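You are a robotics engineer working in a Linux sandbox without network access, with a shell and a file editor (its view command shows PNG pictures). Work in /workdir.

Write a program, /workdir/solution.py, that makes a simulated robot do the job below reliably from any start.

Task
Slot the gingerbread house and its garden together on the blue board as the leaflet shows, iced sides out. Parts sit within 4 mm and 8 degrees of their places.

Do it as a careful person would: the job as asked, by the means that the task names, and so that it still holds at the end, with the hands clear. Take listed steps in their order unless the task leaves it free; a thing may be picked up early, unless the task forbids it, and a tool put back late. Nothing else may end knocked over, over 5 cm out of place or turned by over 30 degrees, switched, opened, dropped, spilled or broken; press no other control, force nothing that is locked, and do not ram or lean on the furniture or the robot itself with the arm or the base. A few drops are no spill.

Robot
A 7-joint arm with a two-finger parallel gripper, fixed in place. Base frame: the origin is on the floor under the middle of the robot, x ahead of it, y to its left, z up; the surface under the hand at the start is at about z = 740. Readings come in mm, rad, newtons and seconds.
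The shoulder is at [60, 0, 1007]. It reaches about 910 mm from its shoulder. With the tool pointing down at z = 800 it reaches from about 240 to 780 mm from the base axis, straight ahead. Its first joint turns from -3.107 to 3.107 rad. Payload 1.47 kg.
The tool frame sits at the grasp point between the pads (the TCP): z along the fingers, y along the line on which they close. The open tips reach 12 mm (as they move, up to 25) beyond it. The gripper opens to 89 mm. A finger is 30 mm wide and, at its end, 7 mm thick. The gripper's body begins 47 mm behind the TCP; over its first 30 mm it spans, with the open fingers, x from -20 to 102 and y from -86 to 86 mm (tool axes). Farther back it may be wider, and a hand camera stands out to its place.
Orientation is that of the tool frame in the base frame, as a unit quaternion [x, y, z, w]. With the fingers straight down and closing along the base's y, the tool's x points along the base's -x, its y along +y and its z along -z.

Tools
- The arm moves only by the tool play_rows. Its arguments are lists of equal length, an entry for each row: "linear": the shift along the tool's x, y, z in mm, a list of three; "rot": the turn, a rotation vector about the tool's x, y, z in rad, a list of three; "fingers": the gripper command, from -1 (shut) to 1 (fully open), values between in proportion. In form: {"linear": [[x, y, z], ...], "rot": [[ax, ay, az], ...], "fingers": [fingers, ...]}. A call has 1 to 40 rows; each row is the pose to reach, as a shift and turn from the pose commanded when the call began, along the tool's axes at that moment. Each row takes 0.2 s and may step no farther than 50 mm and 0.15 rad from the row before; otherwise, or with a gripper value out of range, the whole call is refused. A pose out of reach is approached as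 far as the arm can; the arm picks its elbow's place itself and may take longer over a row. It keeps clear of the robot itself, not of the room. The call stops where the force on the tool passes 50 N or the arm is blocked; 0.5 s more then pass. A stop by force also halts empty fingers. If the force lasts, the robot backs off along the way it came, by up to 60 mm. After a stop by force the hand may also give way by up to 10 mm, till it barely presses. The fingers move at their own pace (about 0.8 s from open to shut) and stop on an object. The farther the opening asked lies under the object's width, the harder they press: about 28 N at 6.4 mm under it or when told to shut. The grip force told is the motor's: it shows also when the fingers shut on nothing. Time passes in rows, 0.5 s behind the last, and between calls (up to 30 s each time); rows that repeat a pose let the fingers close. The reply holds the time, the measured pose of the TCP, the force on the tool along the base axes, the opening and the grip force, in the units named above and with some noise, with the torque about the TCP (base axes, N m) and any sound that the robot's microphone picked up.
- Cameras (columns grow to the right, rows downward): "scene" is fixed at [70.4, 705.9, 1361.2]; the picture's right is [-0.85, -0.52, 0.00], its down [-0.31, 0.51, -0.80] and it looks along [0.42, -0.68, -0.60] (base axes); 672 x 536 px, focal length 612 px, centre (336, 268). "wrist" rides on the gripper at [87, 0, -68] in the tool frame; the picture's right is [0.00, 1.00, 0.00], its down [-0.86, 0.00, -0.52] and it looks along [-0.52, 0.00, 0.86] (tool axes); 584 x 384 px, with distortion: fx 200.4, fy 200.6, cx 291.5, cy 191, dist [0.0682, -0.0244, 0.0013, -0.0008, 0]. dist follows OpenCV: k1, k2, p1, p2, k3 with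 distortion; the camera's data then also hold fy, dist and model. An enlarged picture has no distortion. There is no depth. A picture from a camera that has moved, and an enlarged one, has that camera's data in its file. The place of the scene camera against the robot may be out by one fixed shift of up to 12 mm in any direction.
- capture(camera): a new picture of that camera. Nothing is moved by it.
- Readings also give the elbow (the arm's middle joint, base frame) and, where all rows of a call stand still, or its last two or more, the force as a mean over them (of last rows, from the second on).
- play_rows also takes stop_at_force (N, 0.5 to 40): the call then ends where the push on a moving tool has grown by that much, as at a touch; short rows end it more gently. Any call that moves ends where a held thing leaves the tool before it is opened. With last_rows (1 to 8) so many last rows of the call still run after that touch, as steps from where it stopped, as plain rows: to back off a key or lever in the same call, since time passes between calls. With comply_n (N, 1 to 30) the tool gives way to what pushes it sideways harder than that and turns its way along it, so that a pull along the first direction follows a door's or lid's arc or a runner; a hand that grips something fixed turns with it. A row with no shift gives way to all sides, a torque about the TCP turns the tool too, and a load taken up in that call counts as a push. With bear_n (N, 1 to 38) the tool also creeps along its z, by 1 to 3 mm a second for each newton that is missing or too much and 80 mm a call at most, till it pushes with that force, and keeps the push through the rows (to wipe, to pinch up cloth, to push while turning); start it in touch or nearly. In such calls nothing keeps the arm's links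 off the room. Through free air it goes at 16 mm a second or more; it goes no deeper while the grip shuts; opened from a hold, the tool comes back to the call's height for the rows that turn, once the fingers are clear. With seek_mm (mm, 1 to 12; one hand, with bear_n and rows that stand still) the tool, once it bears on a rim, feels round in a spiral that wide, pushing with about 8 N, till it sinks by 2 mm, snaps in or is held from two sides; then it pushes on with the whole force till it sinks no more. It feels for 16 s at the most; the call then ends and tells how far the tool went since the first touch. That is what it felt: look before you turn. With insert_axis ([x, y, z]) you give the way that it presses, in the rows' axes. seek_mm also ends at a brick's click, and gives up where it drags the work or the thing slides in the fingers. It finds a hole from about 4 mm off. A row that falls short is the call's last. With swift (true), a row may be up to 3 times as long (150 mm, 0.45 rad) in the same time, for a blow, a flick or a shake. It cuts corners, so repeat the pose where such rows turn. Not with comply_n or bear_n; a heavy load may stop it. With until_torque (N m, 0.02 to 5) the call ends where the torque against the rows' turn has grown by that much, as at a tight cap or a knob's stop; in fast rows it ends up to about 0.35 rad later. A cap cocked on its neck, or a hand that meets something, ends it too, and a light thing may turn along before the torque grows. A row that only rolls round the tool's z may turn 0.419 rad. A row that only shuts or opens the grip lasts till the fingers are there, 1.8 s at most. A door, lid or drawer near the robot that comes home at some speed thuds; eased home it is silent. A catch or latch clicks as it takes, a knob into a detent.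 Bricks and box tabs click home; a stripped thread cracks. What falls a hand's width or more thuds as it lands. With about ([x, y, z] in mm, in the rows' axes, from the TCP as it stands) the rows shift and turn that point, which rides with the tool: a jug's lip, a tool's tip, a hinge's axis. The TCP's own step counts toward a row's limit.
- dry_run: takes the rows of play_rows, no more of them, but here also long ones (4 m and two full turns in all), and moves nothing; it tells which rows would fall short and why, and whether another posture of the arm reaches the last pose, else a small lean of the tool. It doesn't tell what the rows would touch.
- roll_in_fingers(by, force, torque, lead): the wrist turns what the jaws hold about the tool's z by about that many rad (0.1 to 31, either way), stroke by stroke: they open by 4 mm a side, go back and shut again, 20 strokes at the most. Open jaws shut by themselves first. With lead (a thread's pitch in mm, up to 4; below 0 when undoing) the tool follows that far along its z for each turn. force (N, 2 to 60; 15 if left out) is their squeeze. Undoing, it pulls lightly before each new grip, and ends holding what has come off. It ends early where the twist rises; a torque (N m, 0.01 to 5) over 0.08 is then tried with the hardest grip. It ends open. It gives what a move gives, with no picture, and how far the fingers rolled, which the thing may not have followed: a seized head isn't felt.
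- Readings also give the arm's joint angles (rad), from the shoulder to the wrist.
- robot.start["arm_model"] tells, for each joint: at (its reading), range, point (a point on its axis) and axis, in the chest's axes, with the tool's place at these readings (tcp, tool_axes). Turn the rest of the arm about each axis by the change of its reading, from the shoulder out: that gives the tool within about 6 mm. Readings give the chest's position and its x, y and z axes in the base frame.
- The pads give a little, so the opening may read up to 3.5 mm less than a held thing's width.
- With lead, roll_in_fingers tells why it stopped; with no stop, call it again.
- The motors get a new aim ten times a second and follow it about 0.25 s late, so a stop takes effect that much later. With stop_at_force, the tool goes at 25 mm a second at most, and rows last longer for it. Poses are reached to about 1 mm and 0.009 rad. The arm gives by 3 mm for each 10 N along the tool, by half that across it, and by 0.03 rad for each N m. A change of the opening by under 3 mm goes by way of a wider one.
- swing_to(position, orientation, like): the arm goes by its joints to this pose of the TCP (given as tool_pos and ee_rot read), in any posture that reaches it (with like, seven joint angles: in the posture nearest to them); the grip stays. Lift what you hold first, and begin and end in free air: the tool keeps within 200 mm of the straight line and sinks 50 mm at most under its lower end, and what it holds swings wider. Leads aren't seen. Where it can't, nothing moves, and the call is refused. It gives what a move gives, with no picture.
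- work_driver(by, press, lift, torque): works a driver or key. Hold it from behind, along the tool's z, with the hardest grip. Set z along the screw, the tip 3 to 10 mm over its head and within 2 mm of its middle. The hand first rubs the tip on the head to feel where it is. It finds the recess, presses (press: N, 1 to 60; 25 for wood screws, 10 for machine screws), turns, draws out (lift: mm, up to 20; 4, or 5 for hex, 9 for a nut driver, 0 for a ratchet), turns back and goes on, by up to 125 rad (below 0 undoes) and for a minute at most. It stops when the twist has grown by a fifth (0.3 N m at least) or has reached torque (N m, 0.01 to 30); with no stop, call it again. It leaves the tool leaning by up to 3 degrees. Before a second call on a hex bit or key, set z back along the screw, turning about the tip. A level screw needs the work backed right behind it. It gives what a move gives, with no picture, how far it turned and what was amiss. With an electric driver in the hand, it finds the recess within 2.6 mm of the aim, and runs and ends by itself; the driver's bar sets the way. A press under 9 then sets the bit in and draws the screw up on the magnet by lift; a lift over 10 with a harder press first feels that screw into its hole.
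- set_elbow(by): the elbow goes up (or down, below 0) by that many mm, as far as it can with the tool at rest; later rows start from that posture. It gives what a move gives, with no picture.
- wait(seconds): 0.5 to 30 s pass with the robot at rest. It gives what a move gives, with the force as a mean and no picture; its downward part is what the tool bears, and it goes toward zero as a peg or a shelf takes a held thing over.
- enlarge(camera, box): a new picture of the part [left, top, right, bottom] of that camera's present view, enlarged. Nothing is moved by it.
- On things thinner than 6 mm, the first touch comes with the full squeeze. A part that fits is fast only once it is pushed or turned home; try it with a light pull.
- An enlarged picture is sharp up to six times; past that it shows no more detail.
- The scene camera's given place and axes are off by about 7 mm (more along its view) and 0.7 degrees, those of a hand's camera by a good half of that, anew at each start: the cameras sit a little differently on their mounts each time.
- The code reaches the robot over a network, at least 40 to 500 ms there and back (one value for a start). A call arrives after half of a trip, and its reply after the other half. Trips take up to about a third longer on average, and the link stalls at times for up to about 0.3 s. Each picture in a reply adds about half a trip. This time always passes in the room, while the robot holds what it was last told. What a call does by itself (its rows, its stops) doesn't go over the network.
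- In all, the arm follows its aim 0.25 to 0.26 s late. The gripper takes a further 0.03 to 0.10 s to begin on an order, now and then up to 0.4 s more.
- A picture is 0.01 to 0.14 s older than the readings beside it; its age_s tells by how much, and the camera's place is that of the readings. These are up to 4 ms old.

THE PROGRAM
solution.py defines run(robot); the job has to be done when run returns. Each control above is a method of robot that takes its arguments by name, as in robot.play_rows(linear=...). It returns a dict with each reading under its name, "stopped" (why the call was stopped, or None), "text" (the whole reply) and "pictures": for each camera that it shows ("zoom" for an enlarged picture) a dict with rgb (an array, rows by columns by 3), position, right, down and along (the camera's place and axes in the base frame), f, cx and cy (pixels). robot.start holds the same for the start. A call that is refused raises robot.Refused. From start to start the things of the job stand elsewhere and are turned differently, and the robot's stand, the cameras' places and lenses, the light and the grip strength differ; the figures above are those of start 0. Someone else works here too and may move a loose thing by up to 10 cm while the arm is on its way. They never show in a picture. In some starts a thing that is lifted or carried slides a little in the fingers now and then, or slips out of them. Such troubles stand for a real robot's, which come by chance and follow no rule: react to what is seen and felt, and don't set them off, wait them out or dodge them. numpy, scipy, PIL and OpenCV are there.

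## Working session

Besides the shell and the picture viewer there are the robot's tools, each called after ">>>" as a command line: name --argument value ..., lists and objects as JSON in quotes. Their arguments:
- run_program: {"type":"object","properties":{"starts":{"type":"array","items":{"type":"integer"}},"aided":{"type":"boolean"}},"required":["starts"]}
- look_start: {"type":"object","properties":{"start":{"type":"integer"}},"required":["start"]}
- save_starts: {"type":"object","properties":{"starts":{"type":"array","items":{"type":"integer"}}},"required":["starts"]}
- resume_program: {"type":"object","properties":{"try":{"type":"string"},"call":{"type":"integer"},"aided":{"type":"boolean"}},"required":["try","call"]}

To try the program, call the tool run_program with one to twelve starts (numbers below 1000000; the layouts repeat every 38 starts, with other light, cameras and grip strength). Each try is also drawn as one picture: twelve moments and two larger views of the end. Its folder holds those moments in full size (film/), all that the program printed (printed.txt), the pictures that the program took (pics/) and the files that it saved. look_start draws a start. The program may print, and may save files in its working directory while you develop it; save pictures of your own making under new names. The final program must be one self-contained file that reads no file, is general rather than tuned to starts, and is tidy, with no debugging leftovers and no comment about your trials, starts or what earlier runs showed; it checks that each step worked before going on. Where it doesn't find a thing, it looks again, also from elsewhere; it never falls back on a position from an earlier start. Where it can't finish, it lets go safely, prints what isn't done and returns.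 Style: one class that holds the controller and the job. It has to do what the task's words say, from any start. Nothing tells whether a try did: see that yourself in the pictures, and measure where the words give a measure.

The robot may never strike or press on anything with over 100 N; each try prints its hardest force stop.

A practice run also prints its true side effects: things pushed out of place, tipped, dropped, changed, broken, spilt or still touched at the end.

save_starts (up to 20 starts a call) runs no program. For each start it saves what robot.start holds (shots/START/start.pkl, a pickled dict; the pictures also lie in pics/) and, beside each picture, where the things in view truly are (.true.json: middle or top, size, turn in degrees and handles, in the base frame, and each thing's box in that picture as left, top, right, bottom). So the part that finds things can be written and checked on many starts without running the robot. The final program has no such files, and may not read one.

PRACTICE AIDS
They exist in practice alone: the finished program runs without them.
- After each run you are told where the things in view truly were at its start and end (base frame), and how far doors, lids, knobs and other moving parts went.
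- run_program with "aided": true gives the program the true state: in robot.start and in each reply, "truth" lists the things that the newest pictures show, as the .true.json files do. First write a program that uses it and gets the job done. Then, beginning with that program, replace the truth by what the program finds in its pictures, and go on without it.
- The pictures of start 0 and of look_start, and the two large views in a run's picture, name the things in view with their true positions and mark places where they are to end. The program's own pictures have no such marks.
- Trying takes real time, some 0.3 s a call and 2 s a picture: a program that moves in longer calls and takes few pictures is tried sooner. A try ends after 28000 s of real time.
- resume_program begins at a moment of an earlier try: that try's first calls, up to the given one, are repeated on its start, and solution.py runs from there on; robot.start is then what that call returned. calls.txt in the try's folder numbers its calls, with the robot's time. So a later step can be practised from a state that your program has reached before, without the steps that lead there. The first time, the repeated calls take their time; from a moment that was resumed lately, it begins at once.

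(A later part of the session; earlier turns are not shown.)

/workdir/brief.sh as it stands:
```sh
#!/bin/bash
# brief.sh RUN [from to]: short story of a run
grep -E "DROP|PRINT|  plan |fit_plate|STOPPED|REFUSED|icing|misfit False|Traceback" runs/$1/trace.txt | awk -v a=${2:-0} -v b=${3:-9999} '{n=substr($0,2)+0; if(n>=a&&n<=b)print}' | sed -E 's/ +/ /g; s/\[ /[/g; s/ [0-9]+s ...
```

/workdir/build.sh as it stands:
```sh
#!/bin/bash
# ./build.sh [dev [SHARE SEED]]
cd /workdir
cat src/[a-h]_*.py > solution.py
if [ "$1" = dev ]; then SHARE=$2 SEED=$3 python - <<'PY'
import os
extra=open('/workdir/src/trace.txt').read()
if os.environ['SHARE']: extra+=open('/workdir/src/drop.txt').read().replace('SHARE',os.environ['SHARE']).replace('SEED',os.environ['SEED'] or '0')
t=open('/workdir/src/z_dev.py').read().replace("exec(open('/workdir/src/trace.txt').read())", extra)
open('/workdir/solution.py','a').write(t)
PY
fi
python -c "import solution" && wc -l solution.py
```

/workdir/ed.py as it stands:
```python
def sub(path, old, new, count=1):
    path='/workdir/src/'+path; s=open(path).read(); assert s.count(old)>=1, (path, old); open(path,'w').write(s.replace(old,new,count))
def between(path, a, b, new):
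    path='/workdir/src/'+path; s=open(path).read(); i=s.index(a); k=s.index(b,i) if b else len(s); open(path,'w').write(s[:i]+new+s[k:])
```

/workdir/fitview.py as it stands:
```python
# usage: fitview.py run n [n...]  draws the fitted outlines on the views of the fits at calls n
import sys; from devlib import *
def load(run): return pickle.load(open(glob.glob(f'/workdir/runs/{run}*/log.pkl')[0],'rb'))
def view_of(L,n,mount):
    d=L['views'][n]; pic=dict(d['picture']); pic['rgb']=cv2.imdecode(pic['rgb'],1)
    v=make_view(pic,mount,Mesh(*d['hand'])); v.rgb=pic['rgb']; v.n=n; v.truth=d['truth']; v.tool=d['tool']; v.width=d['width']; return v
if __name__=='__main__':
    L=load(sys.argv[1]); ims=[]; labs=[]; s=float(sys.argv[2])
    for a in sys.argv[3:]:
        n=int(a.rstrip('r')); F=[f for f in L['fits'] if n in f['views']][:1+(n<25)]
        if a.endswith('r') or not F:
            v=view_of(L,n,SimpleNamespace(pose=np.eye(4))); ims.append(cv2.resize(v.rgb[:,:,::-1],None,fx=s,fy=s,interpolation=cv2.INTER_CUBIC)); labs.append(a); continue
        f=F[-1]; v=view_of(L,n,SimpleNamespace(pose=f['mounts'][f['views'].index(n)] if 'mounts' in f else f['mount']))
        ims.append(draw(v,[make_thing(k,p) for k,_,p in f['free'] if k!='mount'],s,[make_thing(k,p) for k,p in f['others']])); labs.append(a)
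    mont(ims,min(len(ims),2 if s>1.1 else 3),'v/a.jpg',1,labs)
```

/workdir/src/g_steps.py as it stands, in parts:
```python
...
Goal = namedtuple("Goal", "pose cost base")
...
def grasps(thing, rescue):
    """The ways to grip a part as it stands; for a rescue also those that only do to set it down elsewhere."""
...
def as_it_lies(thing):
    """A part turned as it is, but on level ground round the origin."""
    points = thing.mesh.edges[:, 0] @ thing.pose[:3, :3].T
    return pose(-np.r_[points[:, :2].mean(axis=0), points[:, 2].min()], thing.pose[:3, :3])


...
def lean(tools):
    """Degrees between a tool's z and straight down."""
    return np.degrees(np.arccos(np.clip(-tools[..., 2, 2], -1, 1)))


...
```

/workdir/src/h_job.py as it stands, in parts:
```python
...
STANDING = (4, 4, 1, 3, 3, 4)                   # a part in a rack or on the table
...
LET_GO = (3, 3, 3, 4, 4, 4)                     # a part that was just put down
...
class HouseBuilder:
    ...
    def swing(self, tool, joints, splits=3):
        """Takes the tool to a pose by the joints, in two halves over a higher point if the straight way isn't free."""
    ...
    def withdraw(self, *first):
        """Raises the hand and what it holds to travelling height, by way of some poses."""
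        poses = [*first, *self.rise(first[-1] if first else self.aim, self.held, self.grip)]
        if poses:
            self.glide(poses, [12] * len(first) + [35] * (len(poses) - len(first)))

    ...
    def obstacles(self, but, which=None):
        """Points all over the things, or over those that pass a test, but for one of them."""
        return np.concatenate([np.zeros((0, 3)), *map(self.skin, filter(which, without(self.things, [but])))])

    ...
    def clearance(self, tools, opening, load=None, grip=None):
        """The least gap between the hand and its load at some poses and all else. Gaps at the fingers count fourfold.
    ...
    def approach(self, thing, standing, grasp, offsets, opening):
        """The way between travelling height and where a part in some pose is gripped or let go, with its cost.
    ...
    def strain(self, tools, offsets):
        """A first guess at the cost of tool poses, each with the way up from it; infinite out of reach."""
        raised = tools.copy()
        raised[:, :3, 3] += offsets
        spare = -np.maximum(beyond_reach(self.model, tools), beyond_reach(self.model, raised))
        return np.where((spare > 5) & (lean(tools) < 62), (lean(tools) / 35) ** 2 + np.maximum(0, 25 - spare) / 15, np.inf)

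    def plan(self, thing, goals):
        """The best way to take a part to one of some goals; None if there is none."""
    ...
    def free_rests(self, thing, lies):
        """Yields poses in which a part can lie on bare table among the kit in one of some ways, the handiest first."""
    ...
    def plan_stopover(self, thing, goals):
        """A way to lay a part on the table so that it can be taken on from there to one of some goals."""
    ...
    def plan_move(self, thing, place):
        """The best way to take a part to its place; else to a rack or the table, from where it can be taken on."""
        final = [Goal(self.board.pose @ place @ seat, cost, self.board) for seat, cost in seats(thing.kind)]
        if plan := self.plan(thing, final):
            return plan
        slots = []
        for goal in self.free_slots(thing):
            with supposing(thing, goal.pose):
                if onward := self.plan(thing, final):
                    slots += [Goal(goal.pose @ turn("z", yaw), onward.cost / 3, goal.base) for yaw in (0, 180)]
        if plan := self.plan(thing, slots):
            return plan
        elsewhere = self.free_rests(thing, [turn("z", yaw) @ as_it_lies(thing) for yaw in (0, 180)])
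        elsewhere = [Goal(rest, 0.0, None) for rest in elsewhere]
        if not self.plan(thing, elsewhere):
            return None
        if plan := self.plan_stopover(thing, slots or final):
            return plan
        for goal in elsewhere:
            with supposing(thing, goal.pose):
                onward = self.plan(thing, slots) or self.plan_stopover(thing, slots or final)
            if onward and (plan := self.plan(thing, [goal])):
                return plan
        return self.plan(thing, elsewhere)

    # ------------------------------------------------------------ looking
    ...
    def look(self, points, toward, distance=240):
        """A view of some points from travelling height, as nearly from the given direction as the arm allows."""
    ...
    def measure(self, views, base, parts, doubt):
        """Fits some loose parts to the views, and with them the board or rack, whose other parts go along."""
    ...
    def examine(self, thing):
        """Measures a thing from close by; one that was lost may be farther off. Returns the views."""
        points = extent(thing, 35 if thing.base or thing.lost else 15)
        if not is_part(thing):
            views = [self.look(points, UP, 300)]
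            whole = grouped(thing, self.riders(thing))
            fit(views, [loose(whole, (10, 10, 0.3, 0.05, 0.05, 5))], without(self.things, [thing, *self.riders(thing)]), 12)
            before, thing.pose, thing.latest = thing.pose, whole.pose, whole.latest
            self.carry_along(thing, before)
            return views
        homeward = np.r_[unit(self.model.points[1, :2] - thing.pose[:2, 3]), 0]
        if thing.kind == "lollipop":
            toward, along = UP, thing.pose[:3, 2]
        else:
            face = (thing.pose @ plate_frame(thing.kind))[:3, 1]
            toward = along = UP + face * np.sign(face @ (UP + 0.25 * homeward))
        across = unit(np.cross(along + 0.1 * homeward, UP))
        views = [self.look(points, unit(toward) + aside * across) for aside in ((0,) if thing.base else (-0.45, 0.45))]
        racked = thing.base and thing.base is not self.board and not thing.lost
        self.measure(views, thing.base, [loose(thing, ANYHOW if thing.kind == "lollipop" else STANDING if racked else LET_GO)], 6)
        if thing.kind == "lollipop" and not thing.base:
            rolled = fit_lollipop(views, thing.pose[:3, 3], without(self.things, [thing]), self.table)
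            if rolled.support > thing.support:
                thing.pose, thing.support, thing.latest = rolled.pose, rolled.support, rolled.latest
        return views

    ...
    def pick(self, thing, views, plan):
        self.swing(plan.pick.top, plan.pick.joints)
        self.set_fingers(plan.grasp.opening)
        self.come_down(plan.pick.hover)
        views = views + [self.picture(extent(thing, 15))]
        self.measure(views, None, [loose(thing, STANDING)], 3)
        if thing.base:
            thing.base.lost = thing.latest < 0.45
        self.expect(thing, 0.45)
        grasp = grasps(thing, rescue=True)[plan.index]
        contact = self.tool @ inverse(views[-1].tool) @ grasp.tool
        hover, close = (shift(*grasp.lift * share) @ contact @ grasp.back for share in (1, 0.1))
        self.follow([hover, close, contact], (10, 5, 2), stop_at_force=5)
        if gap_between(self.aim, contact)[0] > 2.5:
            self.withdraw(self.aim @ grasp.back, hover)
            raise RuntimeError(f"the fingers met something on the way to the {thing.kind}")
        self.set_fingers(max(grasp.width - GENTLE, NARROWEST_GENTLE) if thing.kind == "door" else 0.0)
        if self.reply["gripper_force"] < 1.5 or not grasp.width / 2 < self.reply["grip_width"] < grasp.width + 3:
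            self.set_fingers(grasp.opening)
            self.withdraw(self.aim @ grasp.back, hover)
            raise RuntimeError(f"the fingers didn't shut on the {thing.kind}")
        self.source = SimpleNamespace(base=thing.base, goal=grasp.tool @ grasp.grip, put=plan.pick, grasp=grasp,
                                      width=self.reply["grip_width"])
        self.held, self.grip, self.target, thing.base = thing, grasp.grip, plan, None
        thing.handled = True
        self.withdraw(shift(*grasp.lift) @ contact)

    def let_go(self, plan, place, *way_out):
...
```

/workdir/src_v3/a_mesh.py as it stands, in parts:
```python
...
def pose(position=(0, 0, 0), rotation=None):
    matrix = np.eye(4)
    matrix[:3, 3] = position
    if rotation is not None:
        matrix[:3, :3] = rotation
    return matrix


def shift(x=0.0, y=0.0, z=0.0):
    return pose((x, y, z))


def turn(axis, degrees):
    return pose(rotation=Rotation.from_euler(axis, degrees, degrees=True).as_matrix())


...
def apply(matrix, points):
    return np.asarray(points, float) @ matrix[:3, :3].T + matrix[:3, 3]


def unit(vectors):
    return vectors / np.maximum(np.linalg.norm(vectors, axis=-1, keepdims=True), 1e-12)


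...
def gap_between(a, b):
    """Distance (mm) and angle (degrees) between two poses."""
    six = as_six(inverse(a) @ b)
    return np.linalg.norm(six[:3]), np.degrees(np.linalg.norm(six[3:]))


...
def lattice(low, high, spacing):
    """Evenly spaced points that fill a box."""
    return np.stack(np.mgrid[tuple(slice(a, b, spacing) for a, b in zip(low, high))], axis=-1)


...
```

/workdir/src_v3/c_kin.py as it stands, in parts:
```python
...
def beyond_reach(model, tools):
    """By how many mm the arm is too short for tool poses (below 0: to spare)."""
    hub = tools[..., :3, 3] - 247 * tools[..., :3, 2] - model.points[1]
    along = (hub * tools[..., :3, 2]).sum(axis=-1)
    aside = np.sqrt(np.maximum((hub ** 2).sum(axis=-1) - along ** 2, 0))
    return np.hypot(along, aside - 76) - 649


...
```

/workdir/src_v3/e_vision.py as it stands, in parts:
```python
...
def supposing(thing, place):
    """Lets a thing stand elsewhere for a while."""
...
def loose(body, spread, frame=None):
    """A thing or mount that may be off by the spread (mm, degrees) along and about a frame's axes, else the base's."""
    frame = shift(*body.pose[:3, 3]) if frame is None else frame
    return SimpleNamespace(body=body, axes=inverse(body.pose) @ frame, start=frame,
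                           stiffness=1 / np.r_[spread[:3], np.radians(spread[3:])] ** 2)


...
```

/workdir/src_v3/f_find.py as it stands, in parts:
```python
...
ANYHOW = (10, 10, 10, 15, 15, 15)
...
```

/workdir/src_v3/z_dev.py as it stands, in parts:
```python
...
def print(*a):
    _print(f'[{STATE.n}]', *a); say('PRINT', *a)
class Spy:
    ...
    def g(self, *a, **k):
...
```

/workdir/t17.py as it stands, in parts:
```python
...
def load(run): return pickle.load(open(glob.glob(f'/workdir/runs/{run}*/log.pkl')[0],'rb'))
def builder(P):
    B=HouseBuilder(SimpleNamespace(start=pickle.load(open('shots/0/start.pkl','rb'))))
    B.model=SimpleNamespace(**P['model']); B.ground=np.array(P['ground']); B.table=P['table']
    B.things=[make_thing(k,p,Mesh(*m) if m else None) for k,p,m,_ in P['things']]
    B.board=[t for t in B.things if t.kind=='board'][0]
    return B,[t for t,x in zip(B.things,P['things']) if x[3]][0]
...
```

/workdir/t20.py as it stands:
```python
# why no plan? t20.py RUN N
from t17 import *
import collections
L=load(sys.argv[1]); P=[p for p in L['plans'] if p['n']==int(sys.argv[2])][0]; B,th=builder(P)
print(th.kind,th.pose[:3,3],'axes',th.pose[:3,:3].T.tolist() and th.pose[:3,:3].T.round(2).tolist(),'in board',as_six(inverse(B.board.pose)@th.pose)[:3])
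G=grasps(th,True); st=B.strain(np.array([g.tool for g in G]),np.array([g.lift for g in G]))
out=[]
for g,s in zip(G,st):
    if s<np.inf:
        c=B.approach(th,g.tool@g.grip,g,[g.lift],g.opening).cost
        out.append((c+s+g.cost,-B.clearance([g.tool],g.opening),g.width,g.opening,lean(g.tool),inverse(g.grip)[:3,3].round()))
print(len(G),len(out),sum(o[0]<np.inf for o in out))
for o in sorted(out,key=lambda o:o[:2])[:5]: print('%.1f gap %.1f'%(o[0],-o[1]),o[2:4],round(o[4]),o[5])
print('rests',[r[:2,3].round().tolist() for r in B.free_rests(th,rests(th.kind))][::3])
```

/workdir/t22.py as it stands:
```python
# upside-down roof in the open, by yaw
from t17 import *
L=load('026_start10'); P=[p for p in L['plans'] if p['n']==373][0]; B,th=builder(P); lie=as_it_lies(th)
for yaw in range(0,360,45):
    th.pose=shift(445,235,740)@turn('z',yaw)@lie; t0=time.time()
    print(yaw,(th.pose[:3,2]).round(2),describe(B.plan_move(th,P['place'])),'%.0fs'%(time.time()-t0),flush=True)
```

```bash
cd /workdir; ./brief.sh 029_start15 640 750; awk '{n=substr($0,2)+0; if(n>=718&&n<=750)print}' runs/029_start15/trace.txt | cut -c1-190; echo; ./brief.sh 029_start17 590 632; echo; ./brief.sh 029_start18 470 506
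```

```text
[640] plan 0.0 to board w 7 open 21 back 0.0 at [0. 0. 50.] lean 1 0
[649] DROP short tree swing [556.8 -233.3 974.6]
[651] PRINT Part 9: the short tree slipped out of the fingers
[676] fit_plate [558. -232. 769.34] sup 0.95 merit 258 truth-fit [0.3 0.7 -0.6]
[682] plan 0.0 to board w 7 open 21 back 0.0 at [-0. 0. 50.] lean 1 0
[709] plan 1.0 to board w 7 open 21 back 0.0 at [0. 0. 89.] lean 0 0
[718] DROP tall tree lift [570.8 -374.6 965.5]
[720] PRINT Part 10: the tall tree slipped out of the fingers
[727] plan 1.0 to board w 7 open 21 back 0.0 at [0. 0. 89.] lean 1 0
[732] PRINT Part 10: the tall tree isn't where it was
[743] plan 1.0 to board w 7 open 21 back 0.0 at [-0. 0. 89.] lean 1 0
[748] PRINT Part 10: the tall tree isn't where it was
[718  1370s]  DROP tall tree lift [ 570.8 -374.6  965.5]
[720  1374s]  !! do_step RuntimeError('the tall tree slipped out of the fingers')
[720  1374s] PRINT Part 10: the tall tree slipped out of the fingers
[720  1374s] track_down tall tree
[720  1374s]  examine tall tree
[724  1383s]       fit garden rack moved [ 0.19 -0.33  0.02] [-0.02  0.    0.02] sup 0.86/0.86 at [ 542. -337.  751.]
[724  1383s]       fit tall tree moved [ 2.1   1.22 -2.42] [-1.06 -0.09  0.16] sup 0.91/0.91 truth-fit [-3.1 -0.1  2.8]
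[724  1383s] do_step 9
[724  1383s]  inspect tall tree
[724  1383s]   examine tall tree
[727  1386s]        fit garden rack moved [0.13 0.31 0.05] [-0.02  0.    0.04] sup 0.86/0.86 at [ 542. -337.  751.]
[727  1386s]        fit tall tree moved [ 0.05  0.63 -0.23] [-0.05 -0.02  0.03] sup 0.91/0.91 truth-fit [-3.8 -0.1  3. ]
[727  1386s]  plan_move tall tree
[727  1386s]    plan 1.0 to board w 7 open 21 back 0.0 at [ 0.  0. 89.] lean 1 0
[727  1386s]  pick tall tree
[729  1394s]       follow {} True err [-0.22  0.1  -0.3 ] F [0.6, -0.8, 0.7] w 20.7 0.1
[732  1397s]       fit tall tree moved [ 0.07 -0.84  0.69] [ 0.07 -0.05 -1.01] sup 0.60/0.31 truth-fit [-2.9 -0.1  2.3]
[732  1397s]   !! pick RuntimeError("the tall tree isn't where it was")
[732  1397s]  !! do_step RuntimeError("the tall tree isn't where it was")
[732  1397s] PRINT Part 10: the tall tree isn't where it was
[733  1399s] track_down garden rack
[733  1399s]  examine garden rack
[737  1404s]       fit garden rack moved [-0.05 -0.2   0.23] [ 0.01  0.   -0.24] sup 0.84/0.84 at [ 542. -337.  752.]
[737  1404s] track_down tall tree
[737  1404s]  examine tall tree
[740  1411s]       fit garden rack moved [ 0.06 -0.33 -0.08] [-0.02 -0.01  0.14] sup 0.85/0.85 at [ 541. -337.  752.]
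[740  1411s]       fit tall tree moved [-0.03  0.74 -0.98] [-0.13 -0.    0.69] sup 0.91/0.91 truth-fit [-3.3 -0.   3. ]
[740  1411s] do_step 9
[740  1411s]  inspect tall tree
[740  1411s]   examine tall tree
[743  1414s]        fit garden rack moved [-0.05  0.28  0.03] [-0.02 -0.    0.06] sup 0.85/0.85 at [ 542. -337.  752.]
[743  1414s]        fit tall tree moved [-0.09  0.24  0.05] [-0.06 -0.01  0.29] sup 0.94/0.94 truth-fit [-3.6 -0.1  3. ]
[743  1414s]  plan_move tall tree
[743  1414s]    plan 1.0 to board w 7 open 21 back 0.0 at [-0.  0. 89.] lean 1 0
[743  1414s]  pick tall tree
[745  1422s]       follow {} True err [ 0.12 -0.2  -0.43] F [0.2, 0.1, -0.5] w 20.3 0.1
[748  1426s]       fit tall tree moved [ 0.15 -0.78  0.74] [ 0.18 -0.12 -1.37] sup 0.62/0.36 truth-fit [-2.7 -0.   2.2]
[748  1426s]   !! pick RuntimeError("the tall tree isn't where it was")
[748  1426s]  !! do_step RuntimeError("the tall tree isn't where it was")
[748  1426s] PRINT Part 10: the tall tree isn't where it was
[749  1427s] track_down garden rack
[749  1427s]  examine garden rack

[597] DROP lollipop top [404.5 -96.3 985.4]
[599] PRINT Part 12: the lollipop slipped out of the fingers
[630] plan None
[630] PRINT Part 12: no lollipop can be reached

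[473] plan 3.0 to board w 22.8 open 33 back 0.0 at [-20. -0. 8.] lean 40 40
[504] plan None
[504] PRINT Part 12: no lollipop can be reached
```

```bash
cd /workdir; python t20.py 029_start17 630; python t20.py 029_start18 504; grep -E "^\[(630|504|47[0-3]) " runs/029_start17/trace.txt runs/029_start18/trace.txt | grep "fit lolli" | cut -c1-200;  python fitview.py 029_start17 1 630; cp v/a.jpg v/b.jpg; python fitview.py 029_start18 1 504; python - <<'E'
import cv2,numpy as np
a,b=cv2.imread('/workdir/v/a.jpg'),cv2.imread('/workdir/v/b.jpg'); h=max(a.shape[0],b.shape[0])
cv2.imwrite('/workdir/v/a.jpg',np.hstack([np.pad(x,((0,h-x.shape[0]),(0,0),(0,0))) for x in (b,a)]))
E
```

```text
lollipop [ 410.9 -145.2  752.1] axes [[-0.99, -0.11, -0.08], [-0.05, -0.18, 0.98], [-0.13, 0.98, 0.17]] in board [  44.  -122.6   -0.8]
470 470 115
0.0 gap 10.4 (22.8, 33) 0 [-16.   0.   3.]
0.2 gap 17.5 (22.8, 33) 8 [-21.  -0.  -4.]
0.5 gap 12.7 (22.8, 33) 0 [-16.  -0.   3.]
0.5 gap 11.4 (22.8, 33) 16 [-21.  -0.  -1.]
0.7 gap 17.5 (22.8, 33) 8 [-21.  -1.  -3.]
rests [[625.0, -110.0], [625.0, -110.0], [640.0, -20.0], [640.0, -20.0], [505.0, 415.0], [640.0, 70.0], [640.0, 70.0], [595.0, 430.0], [595.0, 430.0], [340.0, -170.0]]
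lollipop [ 648.  -214.7  762. ] axes [[-0.99, 0.13, -0.02], [-0.04, -0.17, 0.98], [0.13, 0.98, 0.18]] in board [ 153.1 -211.6    9.2]
470 396 29
4.0 gap 9.2 (22.8, 33) 40 [-20.   4.   7.]
4.2 gap 12.6 (5, 12) 12 [-25.  -0. -25.]
4.2 gap 12.6 (5, 12) 12 [-25.   0. -25.]
4.2 gap 10.6 (22.8, 33) 48 [-19.   6.   8.]
4.4 gap 4.3 (22.8, 33) 24 [-20.   1.   5.]
rests [[430.0, 250.0], [430.0, 250.0], [490.0, -395.0], [490.0, -395.0], [475.0, 175.0], [460.0, 325.0], [460.0, 325.0], [565.0, -365.0], [565.0, -365.0], [415.0, -155.0]]
runs/029_start17/trace.txt:[630  1068s]        fit lollipop moved [-0.09  0.24  0.05] [-0.36 -0.23 -2.45] sup 0.98/0.98 truth-fit [-0.7  1.2 -0.3]
runs/029_start18/trace.txt:[473   814s]        fit lollipop moved [-0.1  -1.65 -0.52] [-2.65 -1.21 -0.36] sup 0.86/0.89 truth-fit [-0.5 -0.1 -0.4]
runs/029_start18/trace.txt:[504   862s]        fit lollipop moved [-0.18  0.13 -0.04] [-0.13 -0.18 -0.61] sup 0.88/0.92 truth-fit [-0.1  0.7 -0. ]
```

View /workdir/v/a.jpg

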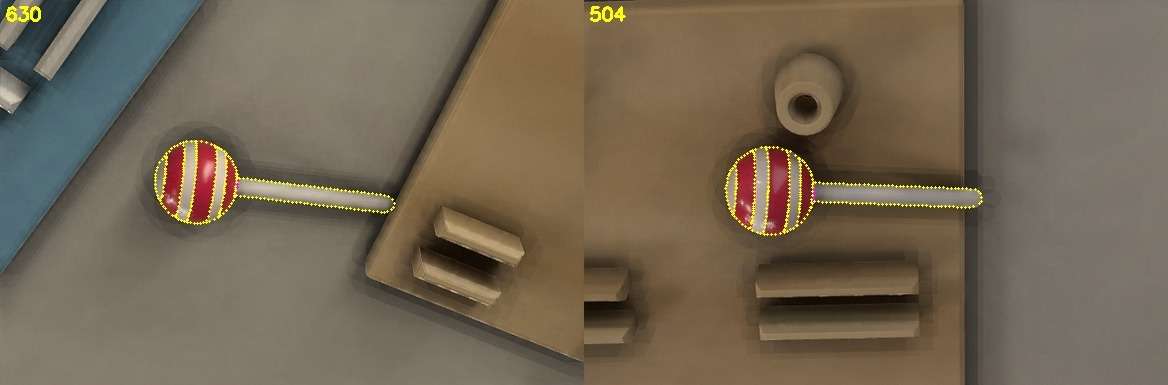

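```bash
cd /workdir; python - <<'E'
from ed import *
between('h_job.py','''        if plan := self.plan(thing, slots):
            return plan
        elsewhere''','''        for goal in elsewhere:''','''        if plan := self.plan(thing, slots) or self.plan_stopover(thing, slots or final):
            return plan
        elsewhere = self.free_rests(thing, [turn("z", yaw) @ as_it_lies(thing) for yaw in (0, 180)])
        elsewhere = [Goal(rest, 0.0, None) for rest in elsewhere]
        if not self.plan(thing, elsewhere):
            return None
''')
between('h_job.py','''        views = [self.look(points, unit(toward) + aside * across) for aside''','''        if thing.kind == "lollipop" and not thing.base:''','''        racked = thing.base and thing.base is not self.board and not (thing.lost or thing.handled)
        views = [self.look(points, unit(toward) + aside * across) for aside in ((0,) if racked else (-0.45, 0.45))]
        spread = ANYHOW if thing.kind == "lollipop" else STANDING if racked else LET_GO
        self.measure(views, thing.base, [loose(thing, spread)], 6)
''')
sub('h_job.py','''        self.swing(plan.pick.top, plan.pick.joints)
''','''        thing.handled = True
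        self.swing(plan.pick.top, plan.pick.joints)
''')
sub('h_job.py','''        thing.handled = True
        self.withdraw(shift(*grasp.lift)''','''        self.withdraw(shift(*grasp.lift)''')
E
python t17.py 029_start17 630; python t17.py 029_start18 504; ./brief.sh 029_start15 330 640; ./brief.sh 029_start17 280 450
```

```text
630 lollipop 0.0 to [ 625. -110.] w 22.8 open 33 at [-16.   0.   3.] lean 0 1 2s
504 lollipop 4.9 to [430. 250.] w 22.8 open 33 at [-20.   1.   5.] lean 24 23 3s
[333] DROP roof top [535.9 44.8 975.5]
[335] PRINT Part 7: the roof slipped out of the fingers
[360] fit_plate [552. 92. 775.34] sup 0.96 merit 350 truth-fit [0.3 1. -0.8]
[366] plan 7.7 to [657. -170.] w 76.0 open 87 back -14.0 at [-0. 39. -14.] lean 19 19
[393] plan 8.0 to [660. -173.] w 72.27661128236828 open 83 back -14.0 at [0. -0. 3.] lean 6 6
[419] plan 6.7 to [659. -174.] w 72.27661128236828 open 83 back -14.0 at [0. 0. 3.] lean 5 5
[430] STOPPED: touch; the commanded pose now lies on the row's line, as far along as the tool got | [658.8, -172.6, 763.7] [-0.8, 0.8, 0.2] 72.3
[445] plan 6.7 to [661. -171.] w 72.27661128236828 open 83 back -14.0 at [0. -0. 3.] lean 5 5
[469] plan 1.1 to board w 21 open 33 back 0.0 at [-3. 0. 38.] lean 11 23
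[511] plan 16.6 to [434. 430.] w 7 open 17 back 0.0 at [52. -51. 4.] lean 61 32
[561] fit_plate [438. 416. 763.34] sup 0.92 merit 456 truth-fit [0.5 0.5 -0.7]
[567] plan 1.3 to board w 21 open 33 back 0.0 at [-3. -0. 38.] lean 12 23
[577] PRINT Part 8: the roof isn't where it was
[606] fit_plate [408. 368. 763.34] sup 0.92 merit 504 truth-fit [0.3 0.6 -0.7]
[612] plan 1.3 to board w 21 open 33 back 0.0 at [-3. 0. 38.] lean 12 23
[640] plan 0.0 to board w 7 open 21 back 0.0 at [0. 0. 50.] lean 1 0
[283] DROP roof swing [504.3 -86.9 1016.9]
[285] PRINT Part 7: the roof slipped out of the fingers
[310] fit_plate [528. -130. 756.84] sup 0.97 merit 544 truth-fit [0.2 0.3 -0.9]
[316] plan 2.1 to board w 21 open 33 back 0.0 at [0. 0. 40.] lean 10 11
[350] plan 1.1 to board w 21 open 33 back 0.0 at [-3. 0. 38.] lean 11 23
[365] PRINT Part 8: the fingers didn't shut on the roof
[376] PRINT Part 8: the roof isn't where it was
[413] fit_plate [600. 446. 762.84] sup 0.96 merit 543 truth-fit [0.1 0.6 -0.1]
[419] plan 1.1 to board w 21 open 33 back 0.0 at [3. 0. 38.] lean 12 23
```

```bash
cd /workdir; python - <<'E'
from ed import *
sub('h_job.py','(lean(tools) < 62)','(lean(tools) < 68)')
E
python t17.py 029_start15 366 393 419 445; timeout 400 python t22.py; awk '{n=substr($0,2)+0; if(n>=350&&n<=377)print}' runs/029_start17/trace.txt | cut -c1-170
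```

```text
366 roof 7.7 to [ 657. -170.] w 76.0 open 87 at [ -0.  39. -14.] lean 19 19 18s
393 roof 8.0 to [ 660. -173.] w 72.27661128236828 open 83 at [ 0. -0.  3.] lean 6 6 10s
419 roof 6.7 to [ 659. -174.] w 72.27661128236828 open 83 at [0. 0. 3.] lean 5 5 6s
445 roof 6.7 to [ 661. -171.] w 72.27661128236828 open 83 at [ 0. -0.  3.] lean 5 5 8s
0 [ 0.4 -0.2 -0.9] 14.4 to [462. 245.] w 7 open 17 at [-49.   0.   4.] lean 62 30 2s
45 [ 0.5  0.1 -0.9] 6.6 to [449. 239.] w 72.27661128236828 open 83 at [-0.  0.  3.] lean 4 4 57s
90 [ 0.2  0.4 -0.9] 6.6 to [445. 241.] w 72.27661128236828 open 83 at [-0.  0.  3.] lean 4 4 54s
135 [-0.1  0.5 -0.9] 6.7 to [449. 231.] w 72.27661128236828 open 83 at [-0.  0.  3.] lean 4 4 30s
180 [-0.4  0.2 -0.9] 14.7 to [462. 245.] w 7 open 17 at [-49.   0.   3.] lean 62 30 2s
225 [-0.5 -0.1 -0.9] 14.6 to [462. 245.] w 7 open 17 at [-49. -36.   3.] lean 62 30 2s
270 [-0.2 -0.4 -0.9] 14.5 to [462. 245.] w 7 open 17 at [-49.   0.   3.] lean 62 30 1s
315 [ 0.1 -0.5 -0.9] 16.6 to [476. 235.] w 7 open 17 at [-55.  11.   4.] lean 66 30 1s
[350   612s]        fit roof moved [-0.08 -1.47 -2.11] [ 0.02 -0.65  0.07] sup 0.94/0.94 truth-fit [-0.3  0.8 -0.3]
[350   612s]  plan_move roof
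[350   612s]    plan 1.1 to board w 21 open 33 back 0.0 at [-3.  0. 38.] lean 11 23
[350   612s]  pick roof
[361   627s]       fit roof moved [ 0.07 -0.03  0.13] [-0.    0.3  -0.03] sup 0.94/0.92 truth-fit [-0.2  0.7 -0.4]
[362   632s]       follow {'stop_at_force': 5} True err [-0.09  0.17 -0.44] F [-0.9, 0.4, 0.1] w 32.2 0.0
[363   633s]       follow {} True err [-0.09  0.17 -0.44] F [-0.4, -0.8, 0.2] w 0.0 22.4
[365   637s]   !! pick RuntimeError("the fingers didn't shut on the roof")
[365   637s]  !! do_step RuntimeError("the fingers didn't shut on the roof")
[365   637s] PRINT Part 8: the fingers didn't shut on the roof
[365   637s] do_step 7
[365   637s]  inspect roof
[365   637s]   examine roof
[376   651s]        fit roof moved [ 3.3   0.6  -1.57] [-0.48  0.14 -0.63] sup 0.03/0.03 truth-fit [84.2 58.3  1.1]
[376   651s]   !! inspect RuntimeError("the roof isn't where it was")
[376   651s]  !! do_step RuntimeError("the roof isn't where it was")
[376   651s] PRINT Part 8: the roof isn't where it was
[376   651s] track_down roof
[376   651s]  examine roof
```

```bash
cd /workdir; cat > t24.py <<'E'
from t17 import *
L=load('029_start15')
for n in (393,419,445,511):
    P=[p for p in L['plans'] if p['n']==n][0]; B,th=builder(P)
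    print(n,th.pose[:3,3],th.pose[:3,2].round(2),'low',apply(th.pose,th.mesh.edges[:,0])[:,2].min()-B.table)
    p=B.plan_move(th,P['place'])
    for name,T in (('actual',th.pose),('goal',p.goal)):
        with supposing(th,T):
            G=[g for g in grasps(th,True) if g.width==7]; st=B.strain(np.array([g.tool for g in G]),np.array([g.lift for g in G]))
            out=sorted((B.approach(th,g.tool@g.grip,g,[g.lift],g.opening).cost,-B.clearance([g.tool],g.opening),lean(g.tool),beyond_reach(B.model,g.tool)) for g,s in zip(G,st) if s<np.inf)
            print('  ',name,T[:3,2].round(2),len(out),np.array(out[:3]).round(1).tolist())
E
python t24.py
```

```text
393 [ 665.3 -172.   765.5] [-0.5  0.1 -0.9] low -1.157724069511687
   actual [-0.5  0.1 -0.9] 98 [[inf, -2.1, 60.7, -273.0], [inf, -2.1, 60.7, -273.0], [inf, -0.6, 64.0, -254.0]]
   goal [-0.5  0.2 -0.9] 98 [[inf, -1.0, 64.0, -283.3], [inf, -1.0, 64.0, -283.3], [inf, -0.2, 60.7, -289.4]]
419 [ 660.  -172.9  765.3] [-0.4  0.2 -0.9] low -1.163920137100149
   actual [-0.4  0.2 -0.9] 98 [[inf, 0.1, 64.8, -284.3], [inf, 0.1, 64.8, -284.3], [inf, 1.8, 61.8, -288.1]]
   goal [-0.4  0.3 -0.9] 98 [[inf, -1.3, 65.3, -148.5], [inf, 3.0, 64.8, -288.6], [inf, 3.7, 65.3, -146.4]]
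445 [ 659.4 -174.2  765.2] [-0.4  0.3 -0.9] low -1.1688829102049567
   actual [-0.4  0.3 -0.9] 98 [[inf, 0.3, 65.3, -150.4], [inf, 4.2, 61.9, -298.7], [inf, 4.2, 64.9, -288.3]]
   goal [-0.5  0.1 -0.9] 98 [[inf, -2.9, 61.9, -275.3], [inf, -2.9, 61.9, -275.3], [inf, -1.7, 64.9, -239.8]]
511 [ 660.1 -172.   765.5] [-0.5  0.1 -0.9] low -1.294053545336169
   actual [-0.5  0.1 -0.9] 98 [[3.4, -3.9, 60.5, -273.7], [3.5, -3.9, 60.5, -273.7], [inf, -2.0, 63.8, -252.6]]
   goal [-0.8  0.4  0.5] 100 [[0.2, -20.0, 32.1, -68.5], [0.2, -20.0, 32.1, -56.0], [0.2, -13.3, 32.1, -61.9]]
```

```bash
cd /workdir; python - <<'E'
from ed import *
between('h_job.py','''        spots = lattice((280, -500), (720, 501), 15)''','''        others = cKDTree(self.obstacles(thing)[:, :2])''','''        spots = lattice(np.maximum(self.ground.min(axis=0) + 45, (280, -500)),
                        np.minimum(self.ground.max(axis=0) - 45, (720, 500)), 15).reshape(-1, 2)
''')
E
python t17.py 029_start15 366 393 419 445; python t20.py 029_start15 445 | tail -1; ./build.sh dev 0.5 2
```

```text
366 roof 7.6 to [ 655. -170.] w 76.0 open 87 at [ -0.  39. -14.] lean 19 19 24s
393 roof 8.0 to [433. 358.] w 72.27661128236828 open 83 at [ 0. -0.  3.] lean 6 6 6s
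419 roof 6.7 to [ 659. -170.] w 72.27661128236828 open 83 at [0. 0. 3.] lean 5 5 7s
445 roof 6.7 to [ 659. -171.] w 72.27661128236828 open 83 at [ 0. -0.  3.] lean 5 5 12s
rests [[428.0, 355.0]]
1980 solution.py
```

```bash
cd /workdir; python - <<'E'
from ed import *
sub('h_job.py','''        return self.plan(thing, elsewhere)
''','''        return self.plan(thing, [goal for goal in elsewhere if gap_between(goal.pose, thing.pose)[0] > 60])
''')
E
./build.sh dev 0.5 2
```

```text
1980 solution.py
```

>>> run_program --starts '[20,21,22,23]' --aided true

```text
start 20: the program ran to its end; ended at 961 s after 549 calls; force stops 0; side effects: none; picture: runs/030_start20/film.png
truly, at the start (base frame, mm): house board middle [424.0, -2.0, 754.0], turned 29.0 degrees; gingerbread side wall middle [408.0, 239.0, 784.0], turned -91.0 degrees; gingerbread gable middle [525.0, 237.0, 800.0], turned -91.0 degrees; gingerbread roof panel middle [477.0, 399.0, 753.0], turned -170.0 degrees; striped lollipop middle [716.0, -332.0, 748.0], turned -60.0 degrees; gingerbread side wall middle [465.0, 238.0, 784.0], turned -91.0 degrees; gingerbread gable middle [586.0, 236.0, 800.0], turned -91.0 degrees; gingerbread roof panel middle [515.0, -478.0, 753.0], turned -46.0 degrees; striped lollipop middle [649.0, -92.0, 748.0], turned 137.0 degrees; chimney ridge middle [530.0, -251.0, 784.0], turned -99.0 degrees; biscuit door middle [481.0, -190.0, 775.0], turned -99.0 degrees; gingerbread fence middle [469.0, -272.0, 770.0], turned -99.0 degrees; short tree half middle [595.0, -220.0, 780.0], turned -99.0 degrees; tall tree half middle [583.0, -299.0, 792.0], turned -99.0 degrees; biscuit rack middle [498.0, 238.0, 751.0], turned -91.0 degrees
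truly, at the end (base frame, mm): house board middle [424.0, -2.0, 754.0], turned 29.0 degrees; gingerbread side wall middle [351.0, -16.0, 786.0], turned -62.0 degrees; gingerbread gable middle [405.0, -32.0, 802.0], turned 29.0 degrees; gingerbread roof panel middle [426.0, 26.0, 840.0], turned -152.0 degrees; striped lollipop middle [462.0, -61.0, 786.0], turned -97.0 degrees; gingerbread side wall middle [422.0, 22.0, 786.0], turned 118.0 degrees; gingerbread gable middle [367.0, 39.0, 802.0], turned -151.0 degrees; gingerbread roof panel middle [345.0, -19.0, 840.0], turned -152.0 degrees; striped lollipop middle [397.0, -94.0, 786.0], turned 148.0 degrees; chimney ridge middle [385.0, 3.0, 866.0], turned 119.0 degrees; biscuit door middle [410.0, -39.0, 777.0], turned 28.0 degrees; gingerbread fence middle [522.0, -23.0, 772.0], turned 29.0 degrees; short tree half middle [482.0, 69.0, 782.0], turned -151.0 degrees; tall tree half middle [483.0, 69.0, 794.0], turned 119.0 degrees; biscuit rack middle [563.0, -256.0, 753.0], turned -99.0 degrees; biscuit rack middle [498.0, 238.0, 751.0], turned -91.0 degrees
[120] Part 4: the gable slipped out of the fingers
[204] Part 7: the roof slipped out of the fingers
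[270] Part 8: the roof slipped out of the fingers
[344] Part 9: the short tree slipped out of the fingers
[484] Part 13: the fence slipped out of the fingers
[548] The house and its garden stand.

start 21: the program ran to its end; ended at 1043 s after 510 calls; force stops 0; side effects: gh gable1 was dropped, not set down; gh roof0 was dropped, not set down; gh gable0 was dropped, not set down; picture: runs/030_start21/film.png
truly, at the start (base frame, mm): house board middle [527.0, 58.0, 754.0], turned -164.0 degrees; gingerbread side wall middle [430.0, 359.0, 784.0], turned -109.0 degrees; gingerbread gable middle [541.0, 320.0, 800.0], turned -109.0 degrees; gingerbread roof panel middle [661.0, 535.0, 753.0], turned -113.0 degrees; striped lollipop middle [721.0, -276.0, 748.0], turned -166.0 degrees; gingerbread side wall middle [484.0, 340.0, 784.0], turned -109.0 degrees; gingerbread gable middle [598.0, 300.0, 800.0], turned -109.0 degrees; gingerbread roof panel middle [527.0, -406.0, 753.0], turned 66.0 degrees; striped lollipop middle [391.0, -139.0, 748.0], turned 50.0 degrees; chimney ridge middle [532.0, -163.0, 784.0], turned -91.0 degrees; biscuit door middle [476.0, -109.0, 775.0], turned -91.0 degrees; gingerbread fence middle [475.0, -192.0, 770.0], turned -91.0 degrees; short tree half middle [593.0, -125.0, 780.0], turned -91.0 degrees; tall tree half middle [591.0, -205.0, 792.0], turned -91.0 degrees; biscuit rack middle [515.0, 329.0, 751.0], turned -109.0 degrees
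truly, at the end (base frame, mm): house board middle [527.0, 58.0, 754.0], turned -164.0 degrees; gingerbread side wall middle [600.0, 56.0, 786.0], turned 106.0 degrees; gingerbread gable middle [550.0, 83.0, 802.0], turned -164.0 degrees; gingerbread roof panel middle [700.0, 86.0, 753.0], turned 16.0 degrees; striped lollipop middle [721.0, -276.0, 748.0], turned -166.0 degrees; gingerbread side wall middle [522.0, 35.0, 786.0], turned -74.0 degrees; gingerbread gable middle [572.0, 7.0, 802.0], turned 16.0 degrees; gingerbread roof panel middle [605.0, 57.0, 840.0], turned -164.0 degrees; striped lollipop middle [391.0, -139.0, 748.0], turned 50.0 degrees; chimney ridge middle [560.0, 45.0, 866.0], turned -74.0 degrees; biscuit door middle [549.0, 92.0, 777.0], turned -165.0 degrees; gingerbread fence middle [475.0, -192.0, 770.0], turned -91.0 degrees; short tree half middle [593.0, -125.0, 780.0], turned -91.0 degrees; tall tree half middle [591.0, -205.0, 792.0], turned -91.0 degrees; leaflet middle [856.0, 39.0, 873.0], turned -85.0 degrees; biscuit rack middle [565.0, -164.0, 753.0], turned -91.0 degrees
[65] Part 2: the wall slipped out of the fingers
[201] Part 3: the gable isn't where it was
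[237] Part 3: the gable slipped out of the fingers
[262] Part 4: the gable slipped out of the fingers
[363] Part 6: the ridge slipped out of the fingers
[393] Part 7: the roof slipped out of the fingers
[468] Part 8: no roof can be reached
[474] Part 8: no roof can be reached
[480] Part 8: no roof can be reached
[486] Part 8: no roof can be reached
[492] Part 8: no roof can be reached
[498] Part 8: no roof can be reached
[504] Part 8: no roof can be reached
[510] Part 8: no roof can be reached
[510] Not in place: roof, short tree, tall tree, lollipop, lollipop, fence

start 22: the program ran to its end; ended at 1375 s after 721 calls; force stops 0; side effects: none; picture: runs/030_start22/film.png
truly, at the start (base frame, mm): house board middle [466.0, 90.0, 754.0], turned -5.0 degrees; gingerbread side wall middle [462.0, 299.0, 784.0], turned -91.0 degrees; gingerbread gable middle [579.0, 296.0, 800.0], turned -91.0 degrees; gingerbread roof panel middle [593.0, 502.0, 753.0], turned -83.0 degrees; striped lollipop middle [640.0, -75.0, 754.0], turned 26.0 degrees; gingerbread side wall middle [519.0, 298.0, 784.0], turned -91.0 degrees; gingerbread gable middle [640.0, 295.0, 800.0], turned -91.0 degrees; gingerbread roof panel middle [313.0, -149.0, 753.0], turned 62.0 degrees; striped lollipop middle [618.0, -330.0, 748.0], turned 58.0 degrees; chimney ridge middle [536.0, -133.0, 784.0], turned -101.0 degrees; biscuit door middle [490.0, -70.0, 775.0], turned -101.0 degrees; gingerbread fence middle [474.0, -151.0, 770.0], turned -101.0 degrees; short tree half middle [602.0, -105.0, 780.0], turned -101.0 degrees; tall tree half middle [587.0, -183.0, 792.0], turned -101.0 degrees; biscuit rack middle [552.0, 297.0, 751.0], turned -91.0 degrees
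truly, at the end (base frame, mm): house board middle [466.0, 90.0, 754.0], turned -5.0 degrees; gingerbread side wall middle [398.0, 119.0, 786.0], turned -95.0 degrees; gingerbread gable middle [435.0, 76.0, 802.0], turned -5.0 degrees; gingerbread roof panel middle [392.0, 119.0, 840.0], turned -5.0 degrees; striped lollipop middle [466.0, 22.0, 786.0], turned 4.0 degrees; gingerbread side wall middle [478.0, 112.0, 786.0], turned 85.0 degrees; gingerbread gable middle [442.0, 155.0, 802.0], turned 175.0 degrees; gingerbread roof panel middle [484.0, 113.0, 840.0], turned -5.0 degrees; striped lollipop middle [394.0, 28.0, 786.0], turned -152.0 degrees; chimney ridge middle [438.0, 116.0, 866.0], turned -94.0 degrees; biscuit door middle [434.0, 68.0, 777.0], turned -4.0 degrees; gingerbread fence middle [536.0, 19.0, 772.0], turned -5.0 degrees; short tree half middle [554.0, 118.0, 782.0], turned 175.0 degrees; tall tree half middle [555.0, 118.0, 794.0], turned 85.0 degrees; biscuit rack middle [567.0, -139.0, 753.0], turned -100.0 degrees; biscuit rack middle [552.0, 297.0, 751.0], turned -91.0 degrees
[65] Part 2: the wall slipped out of the fingers
[164] Part 4: the gable slipped out of the fingers
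[189] Part 5: the door slipped out of the fingers
[241] Part 6: the ridge slipped out of the fingers
[376] Part 7: the roof slipped out of the fingers
[592] Part 12: the lollipop slipped out of the fingers
[677] Part 13: the fence slipped out of the fingers
[720] The house and its garden stand.

start 23: the program ran to its end; ended at 1189 s after 712 calls; force stops 0; side effects: none; picture: runs/030_start23/film.png
truly, at the start (base frame, mm): house board middle [491.0, 8.0, 754.0], turned -83.0 degrees; gingerbread side wall middle [471.0, 248.0, 784.0], turned -91.0 degrees; gingerbread gable middle [588.0, 247.0, 800.0], turned -91.0 degrees; gingerbread roof panel middle [506.0, 414.0, 753.0], turned -14.0 degrees; striped lollipop middle [722.0, -303.0, 748.0], turned 23.0 degrees; gingerbread side wall middle [528.0, 248.0, 784.0], turned -91.0 degrees; gingerbread gable middle [649.0, 246.0, 800.0], turned -91.0 degrees; gingerbread roof panel middle [528.0, -442.0, 753.0], turned -176.0 degrees; striped lollipop middle [681.0, -157.0, 754.0], turned -34.0 degrees; chimney ridge middle [534.0, -234.0, 784.0], turned -95.0 degrees; biscuit door middle [481.0, -176.0, 775.0], turned -95.0 degrees; gingerbread fence middle [475.0, -259.0, 770.0], turned -95.0 degrees; short tree half middle [597.0, -198.0, 780.0], turned -95.0 degrees; tall tree half middle [591.0, -278.0, 792.0], turned -95.0 degrees; biscuit rack middle [567.0, -236.0, 753.0], turned -95.0 degrees
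truly, at the end (base frame, mm): house board middle [491.0, 8.0, 754.0], turned -83.0 degrees; gingerbread side wall middle [505.0, 81.0, 786.0], turned -173.0 degrees; gingerbread gable middle [470.0, 36.0, 802.0], turned -84.0 degrees; gingerbread roof panel middle [515.0, -5.0, 840.0], turned -83.0 degrees; striped lollipop middle [424.0, -5.0, 786.0], turned 2.0 degrees; gingerbread side wall middle [514.0, 1.0, 786.0], turned 7.0 degrees; gingerbread gable middle [550.0, 46.0, 802.0], turned 96.0 degrees; gingerbread roof panel middle [504.0, 87.0, 840.0], turned -83.0 degrees; striped lollipop middle [416.0, 66.0, 786.0], turned 10.0 degrees; chimney ridge middle [510.0, 41.0, 866.0], turned -173.0 degrees; biscuit door middle [461.0, 36.0, 777.0], turned -84.0 degrees; gingerbread fence middle [433.0, -74.0, 772.0], turned -84.0 degrees; short tree half middle [535.0, -72.0, 782.0], turned 96.0 degrees; tall tree half middle [535.0, -72.0, 794.0], turned 7.0 degrees; biscuit rack middle [557.0, 248.0, 751.0], turned -90.0 degrees; biscuit rack middle [567.0, -236.0, 753.0], turned -95.0 degrees
[65] Part 2: the wall slipped out of the fingers
[164] Part 4: the gable slipped out of the fingers
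[293] Part 6: the ridge slipped out of the fingers
[450] Part 11: the lollipop slipped out of the fingers
[604] Part 12: the lollipop slipped out of the fingers
[712] The house and its garden stand.
```

```bash
cd /workdir; ./brief.sh 030_start21 0 475; grep -E "TEXT" runs/030_start21/trace.txt | cut -c1-160; echo; grep -E "DROP|TEXT" runs/030_start2[023]/trace.txt | cut -c6-150
```

```text
[27] icing wall 0.097 3955 expected True
[27] plan 0.0 to board w 7 open 21 back 0.0 at [-0. 0. 65.] lean 0 0
[51] icing wall 0.111 2248 expected True
[54] icing wall 0.094 3955 expected True
[54] plan 2.3 to board w 7 open 21 back 0.0 at [-0. -0. 75.] lean 0 0
[63] DROP wall swing [524.9 217.6 997.7]
[65] PRINT Part 2: the wall slipped out of the fingers
[93] fit_plate [522. 200. 786.82] sup 0.76 merit 239 truth-fit [0.1 -0.5 -0.4]
[99] icing wall 0.142 3351 expected True
[99] plan 8.5 to [402. -314.] w 7 open 17 back 0.0 at [-0. -0. 1.] lean 8 31
[140] fit_plate [402. -310. 768.82] sup 0.96 merit 619 truth-fit [0.2 -0.4 -0.9]
[146] icing wall 0.072 5689 expected True
[146] plan 17.9 to wall rack w 71.0 open 73 back -14.0 at [0. -23. 39.] lean 30 60
[174] icing wall 0.100 3303 expected True
[174] plan 0.0 to board w 7 open 21 back 0.0 at [-0. 0. 65.] lean 0 0
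[198] icing wall 0.118 3219 expected True
[201] PRINT Part 3: the gable isn't where it was
[225] icing gable 0.000 5532 expected False
[225] plan 0.2 to board w 7 open 21 back 0.0 at [-0. -0. 85.] lean 10 0
[235] DROP gable down [551.1 85.8 950.5]
[237] PRINT Part 3: the gable slipped out of the fingers
[248] icing gable 0.090 3977 expected True
[251] icing gable 0.089 5208 expected True
[251] plan 0.5 to board w 7 open 21 back 0.0 at [-0. 0. 85.] lean 0 0
[260] DROP gable swing [607.6 218.4 1007. ]
[262] PRINT Part 4: the gable slipped out of the fingers
[290] fit_plate [606. 218. 786.82] sup 0.97 merit 543 truth-fit [-0.3 -0.2 -0.3]
[296] icing gable 0.000 5095 expected False
[296] plan 0.5 to board w 7 open 21 back 0.0 at [-0. -0. 85.] lean 0 0
[313] STOPPED: touch; the commanded pose now lies on the row's line, as far along as the tool got | [571.4, 6.5, 843.1] [0.0, 0.2, -0.1] 6.5
[320] icing gable 0.107 3098 expected True
[323] icing door 0.164 635 expected True
[323] plan 4.9 to board w 30 open 38 back 0.0 at [0. -23. 36.] lean 32 31
[348] icing door 0.165 498 expected True
[351] plan 0.0 to board w 7 open 21 back 0.0 at [-0. -0. 52.] lean 0 0
[361] DROP ridge down [562.2 46. 941.8]
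[363] PRINT Part 6: the ridge slipped out of the fingers
[381] plan 2.3 to board w 21 open 33 back 0.0 at [-4. -0. 40.] lean 35 0
[391] DROP roof down [632.7 66.3 926. ]
[393] PRINT Part 7: the roof slipped out of the fingers
[422] fit_plate [690. 104. 768.82] sup 1.00 merit 420 truth-fit [0.1 -0.1 -0.5]
[428] plan None
[438] plan 2.0 to board w 21 open 33 back 0.0 at [-3. -0. 38.] lean 12 23
[468] plan None
[468] PRINT Part 8: no roof can be reached
[474] plan None
[474] PRINT Part 8: no roof can be reached
[261   443s]      TEXT heard: thud

030_start20/trace.txt:[118   216s]  DROP gable down [367.8  37.8 944.4]
030_start20/trace.txt:[202   373s]  DROP roof lift [ 514.8 -476.7  866.5]
030_start20/trace.txt:[268   491s]  DROP roof swing [502.1 313.  956.3]
030_start20/trace.txt:[269   493s]      TEXT heard: thud
030_start20/trace.txt:[342   617s]  DROP short tree lift [ 596.8 -220.3  873.1]
030_start20/trace.txt:[482   860s]  DROP fence swing [ 489.7 -228.1  961.5]
030_start20/trace.txt:[483   861s]      TEXT heard: thud
030_start22/trace.txt:[ 63   110s]  DROP wall swing [ 515.1  236.4 1000.4]
030_start22/trace.txt:[ 64   112s]      TEXT heard: thud
030_start22/trace.txt:[162   295s]  DROP gable top [ 440.7  155.  1005.3]
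030_start22/trace.txt:[187   340s]  DROP door lift [469.1 -66.7 906. ]
030_start22/trace.txt:[239   448s]  DROP ridge swing [483.7  47.8 976. ]
030_start22/trace.txt:[374   716s]  DROP roof swing [ 558.1  385.8 1042.6]
030_start22/trace.txt:[375   718s]      TEXT heard: thud
030_start22/trace.txt:[590  1128s]  DROP lollipop lift [647.  -90.7 895.2]
030_start22/trace.txt:[675  1292s]  DROP fence lift [ 472.6 -151.3  916.5]
030_start22/trace.txt:[676  1293s]      TEXT heard: thud
030_start23/trace.txt:[ 63   104s]  DROP wall swing [528.1  53.5 997.4]
030_start23/trace.txt:[ 64   106s]      TEXT heard: thud
030_start23/trace.txt:[162   268s]  DROP gable swing [ 593.1  101.7 1015.5]
030_start23/trace.txt:[163   269s]      TEXT heard: thud
030_start23/trace.txt:[291   499s]  DROP ridge down [508.7  41.3 931.6]
030_start23/trace.txt:[448   757s]  DROP lollipop swing [ 637.  -114.3  978.4]
030_start23/trace.txt:[602  1024s]  DROP lollipop swing [ 451.5 -274.4  943.7]
```

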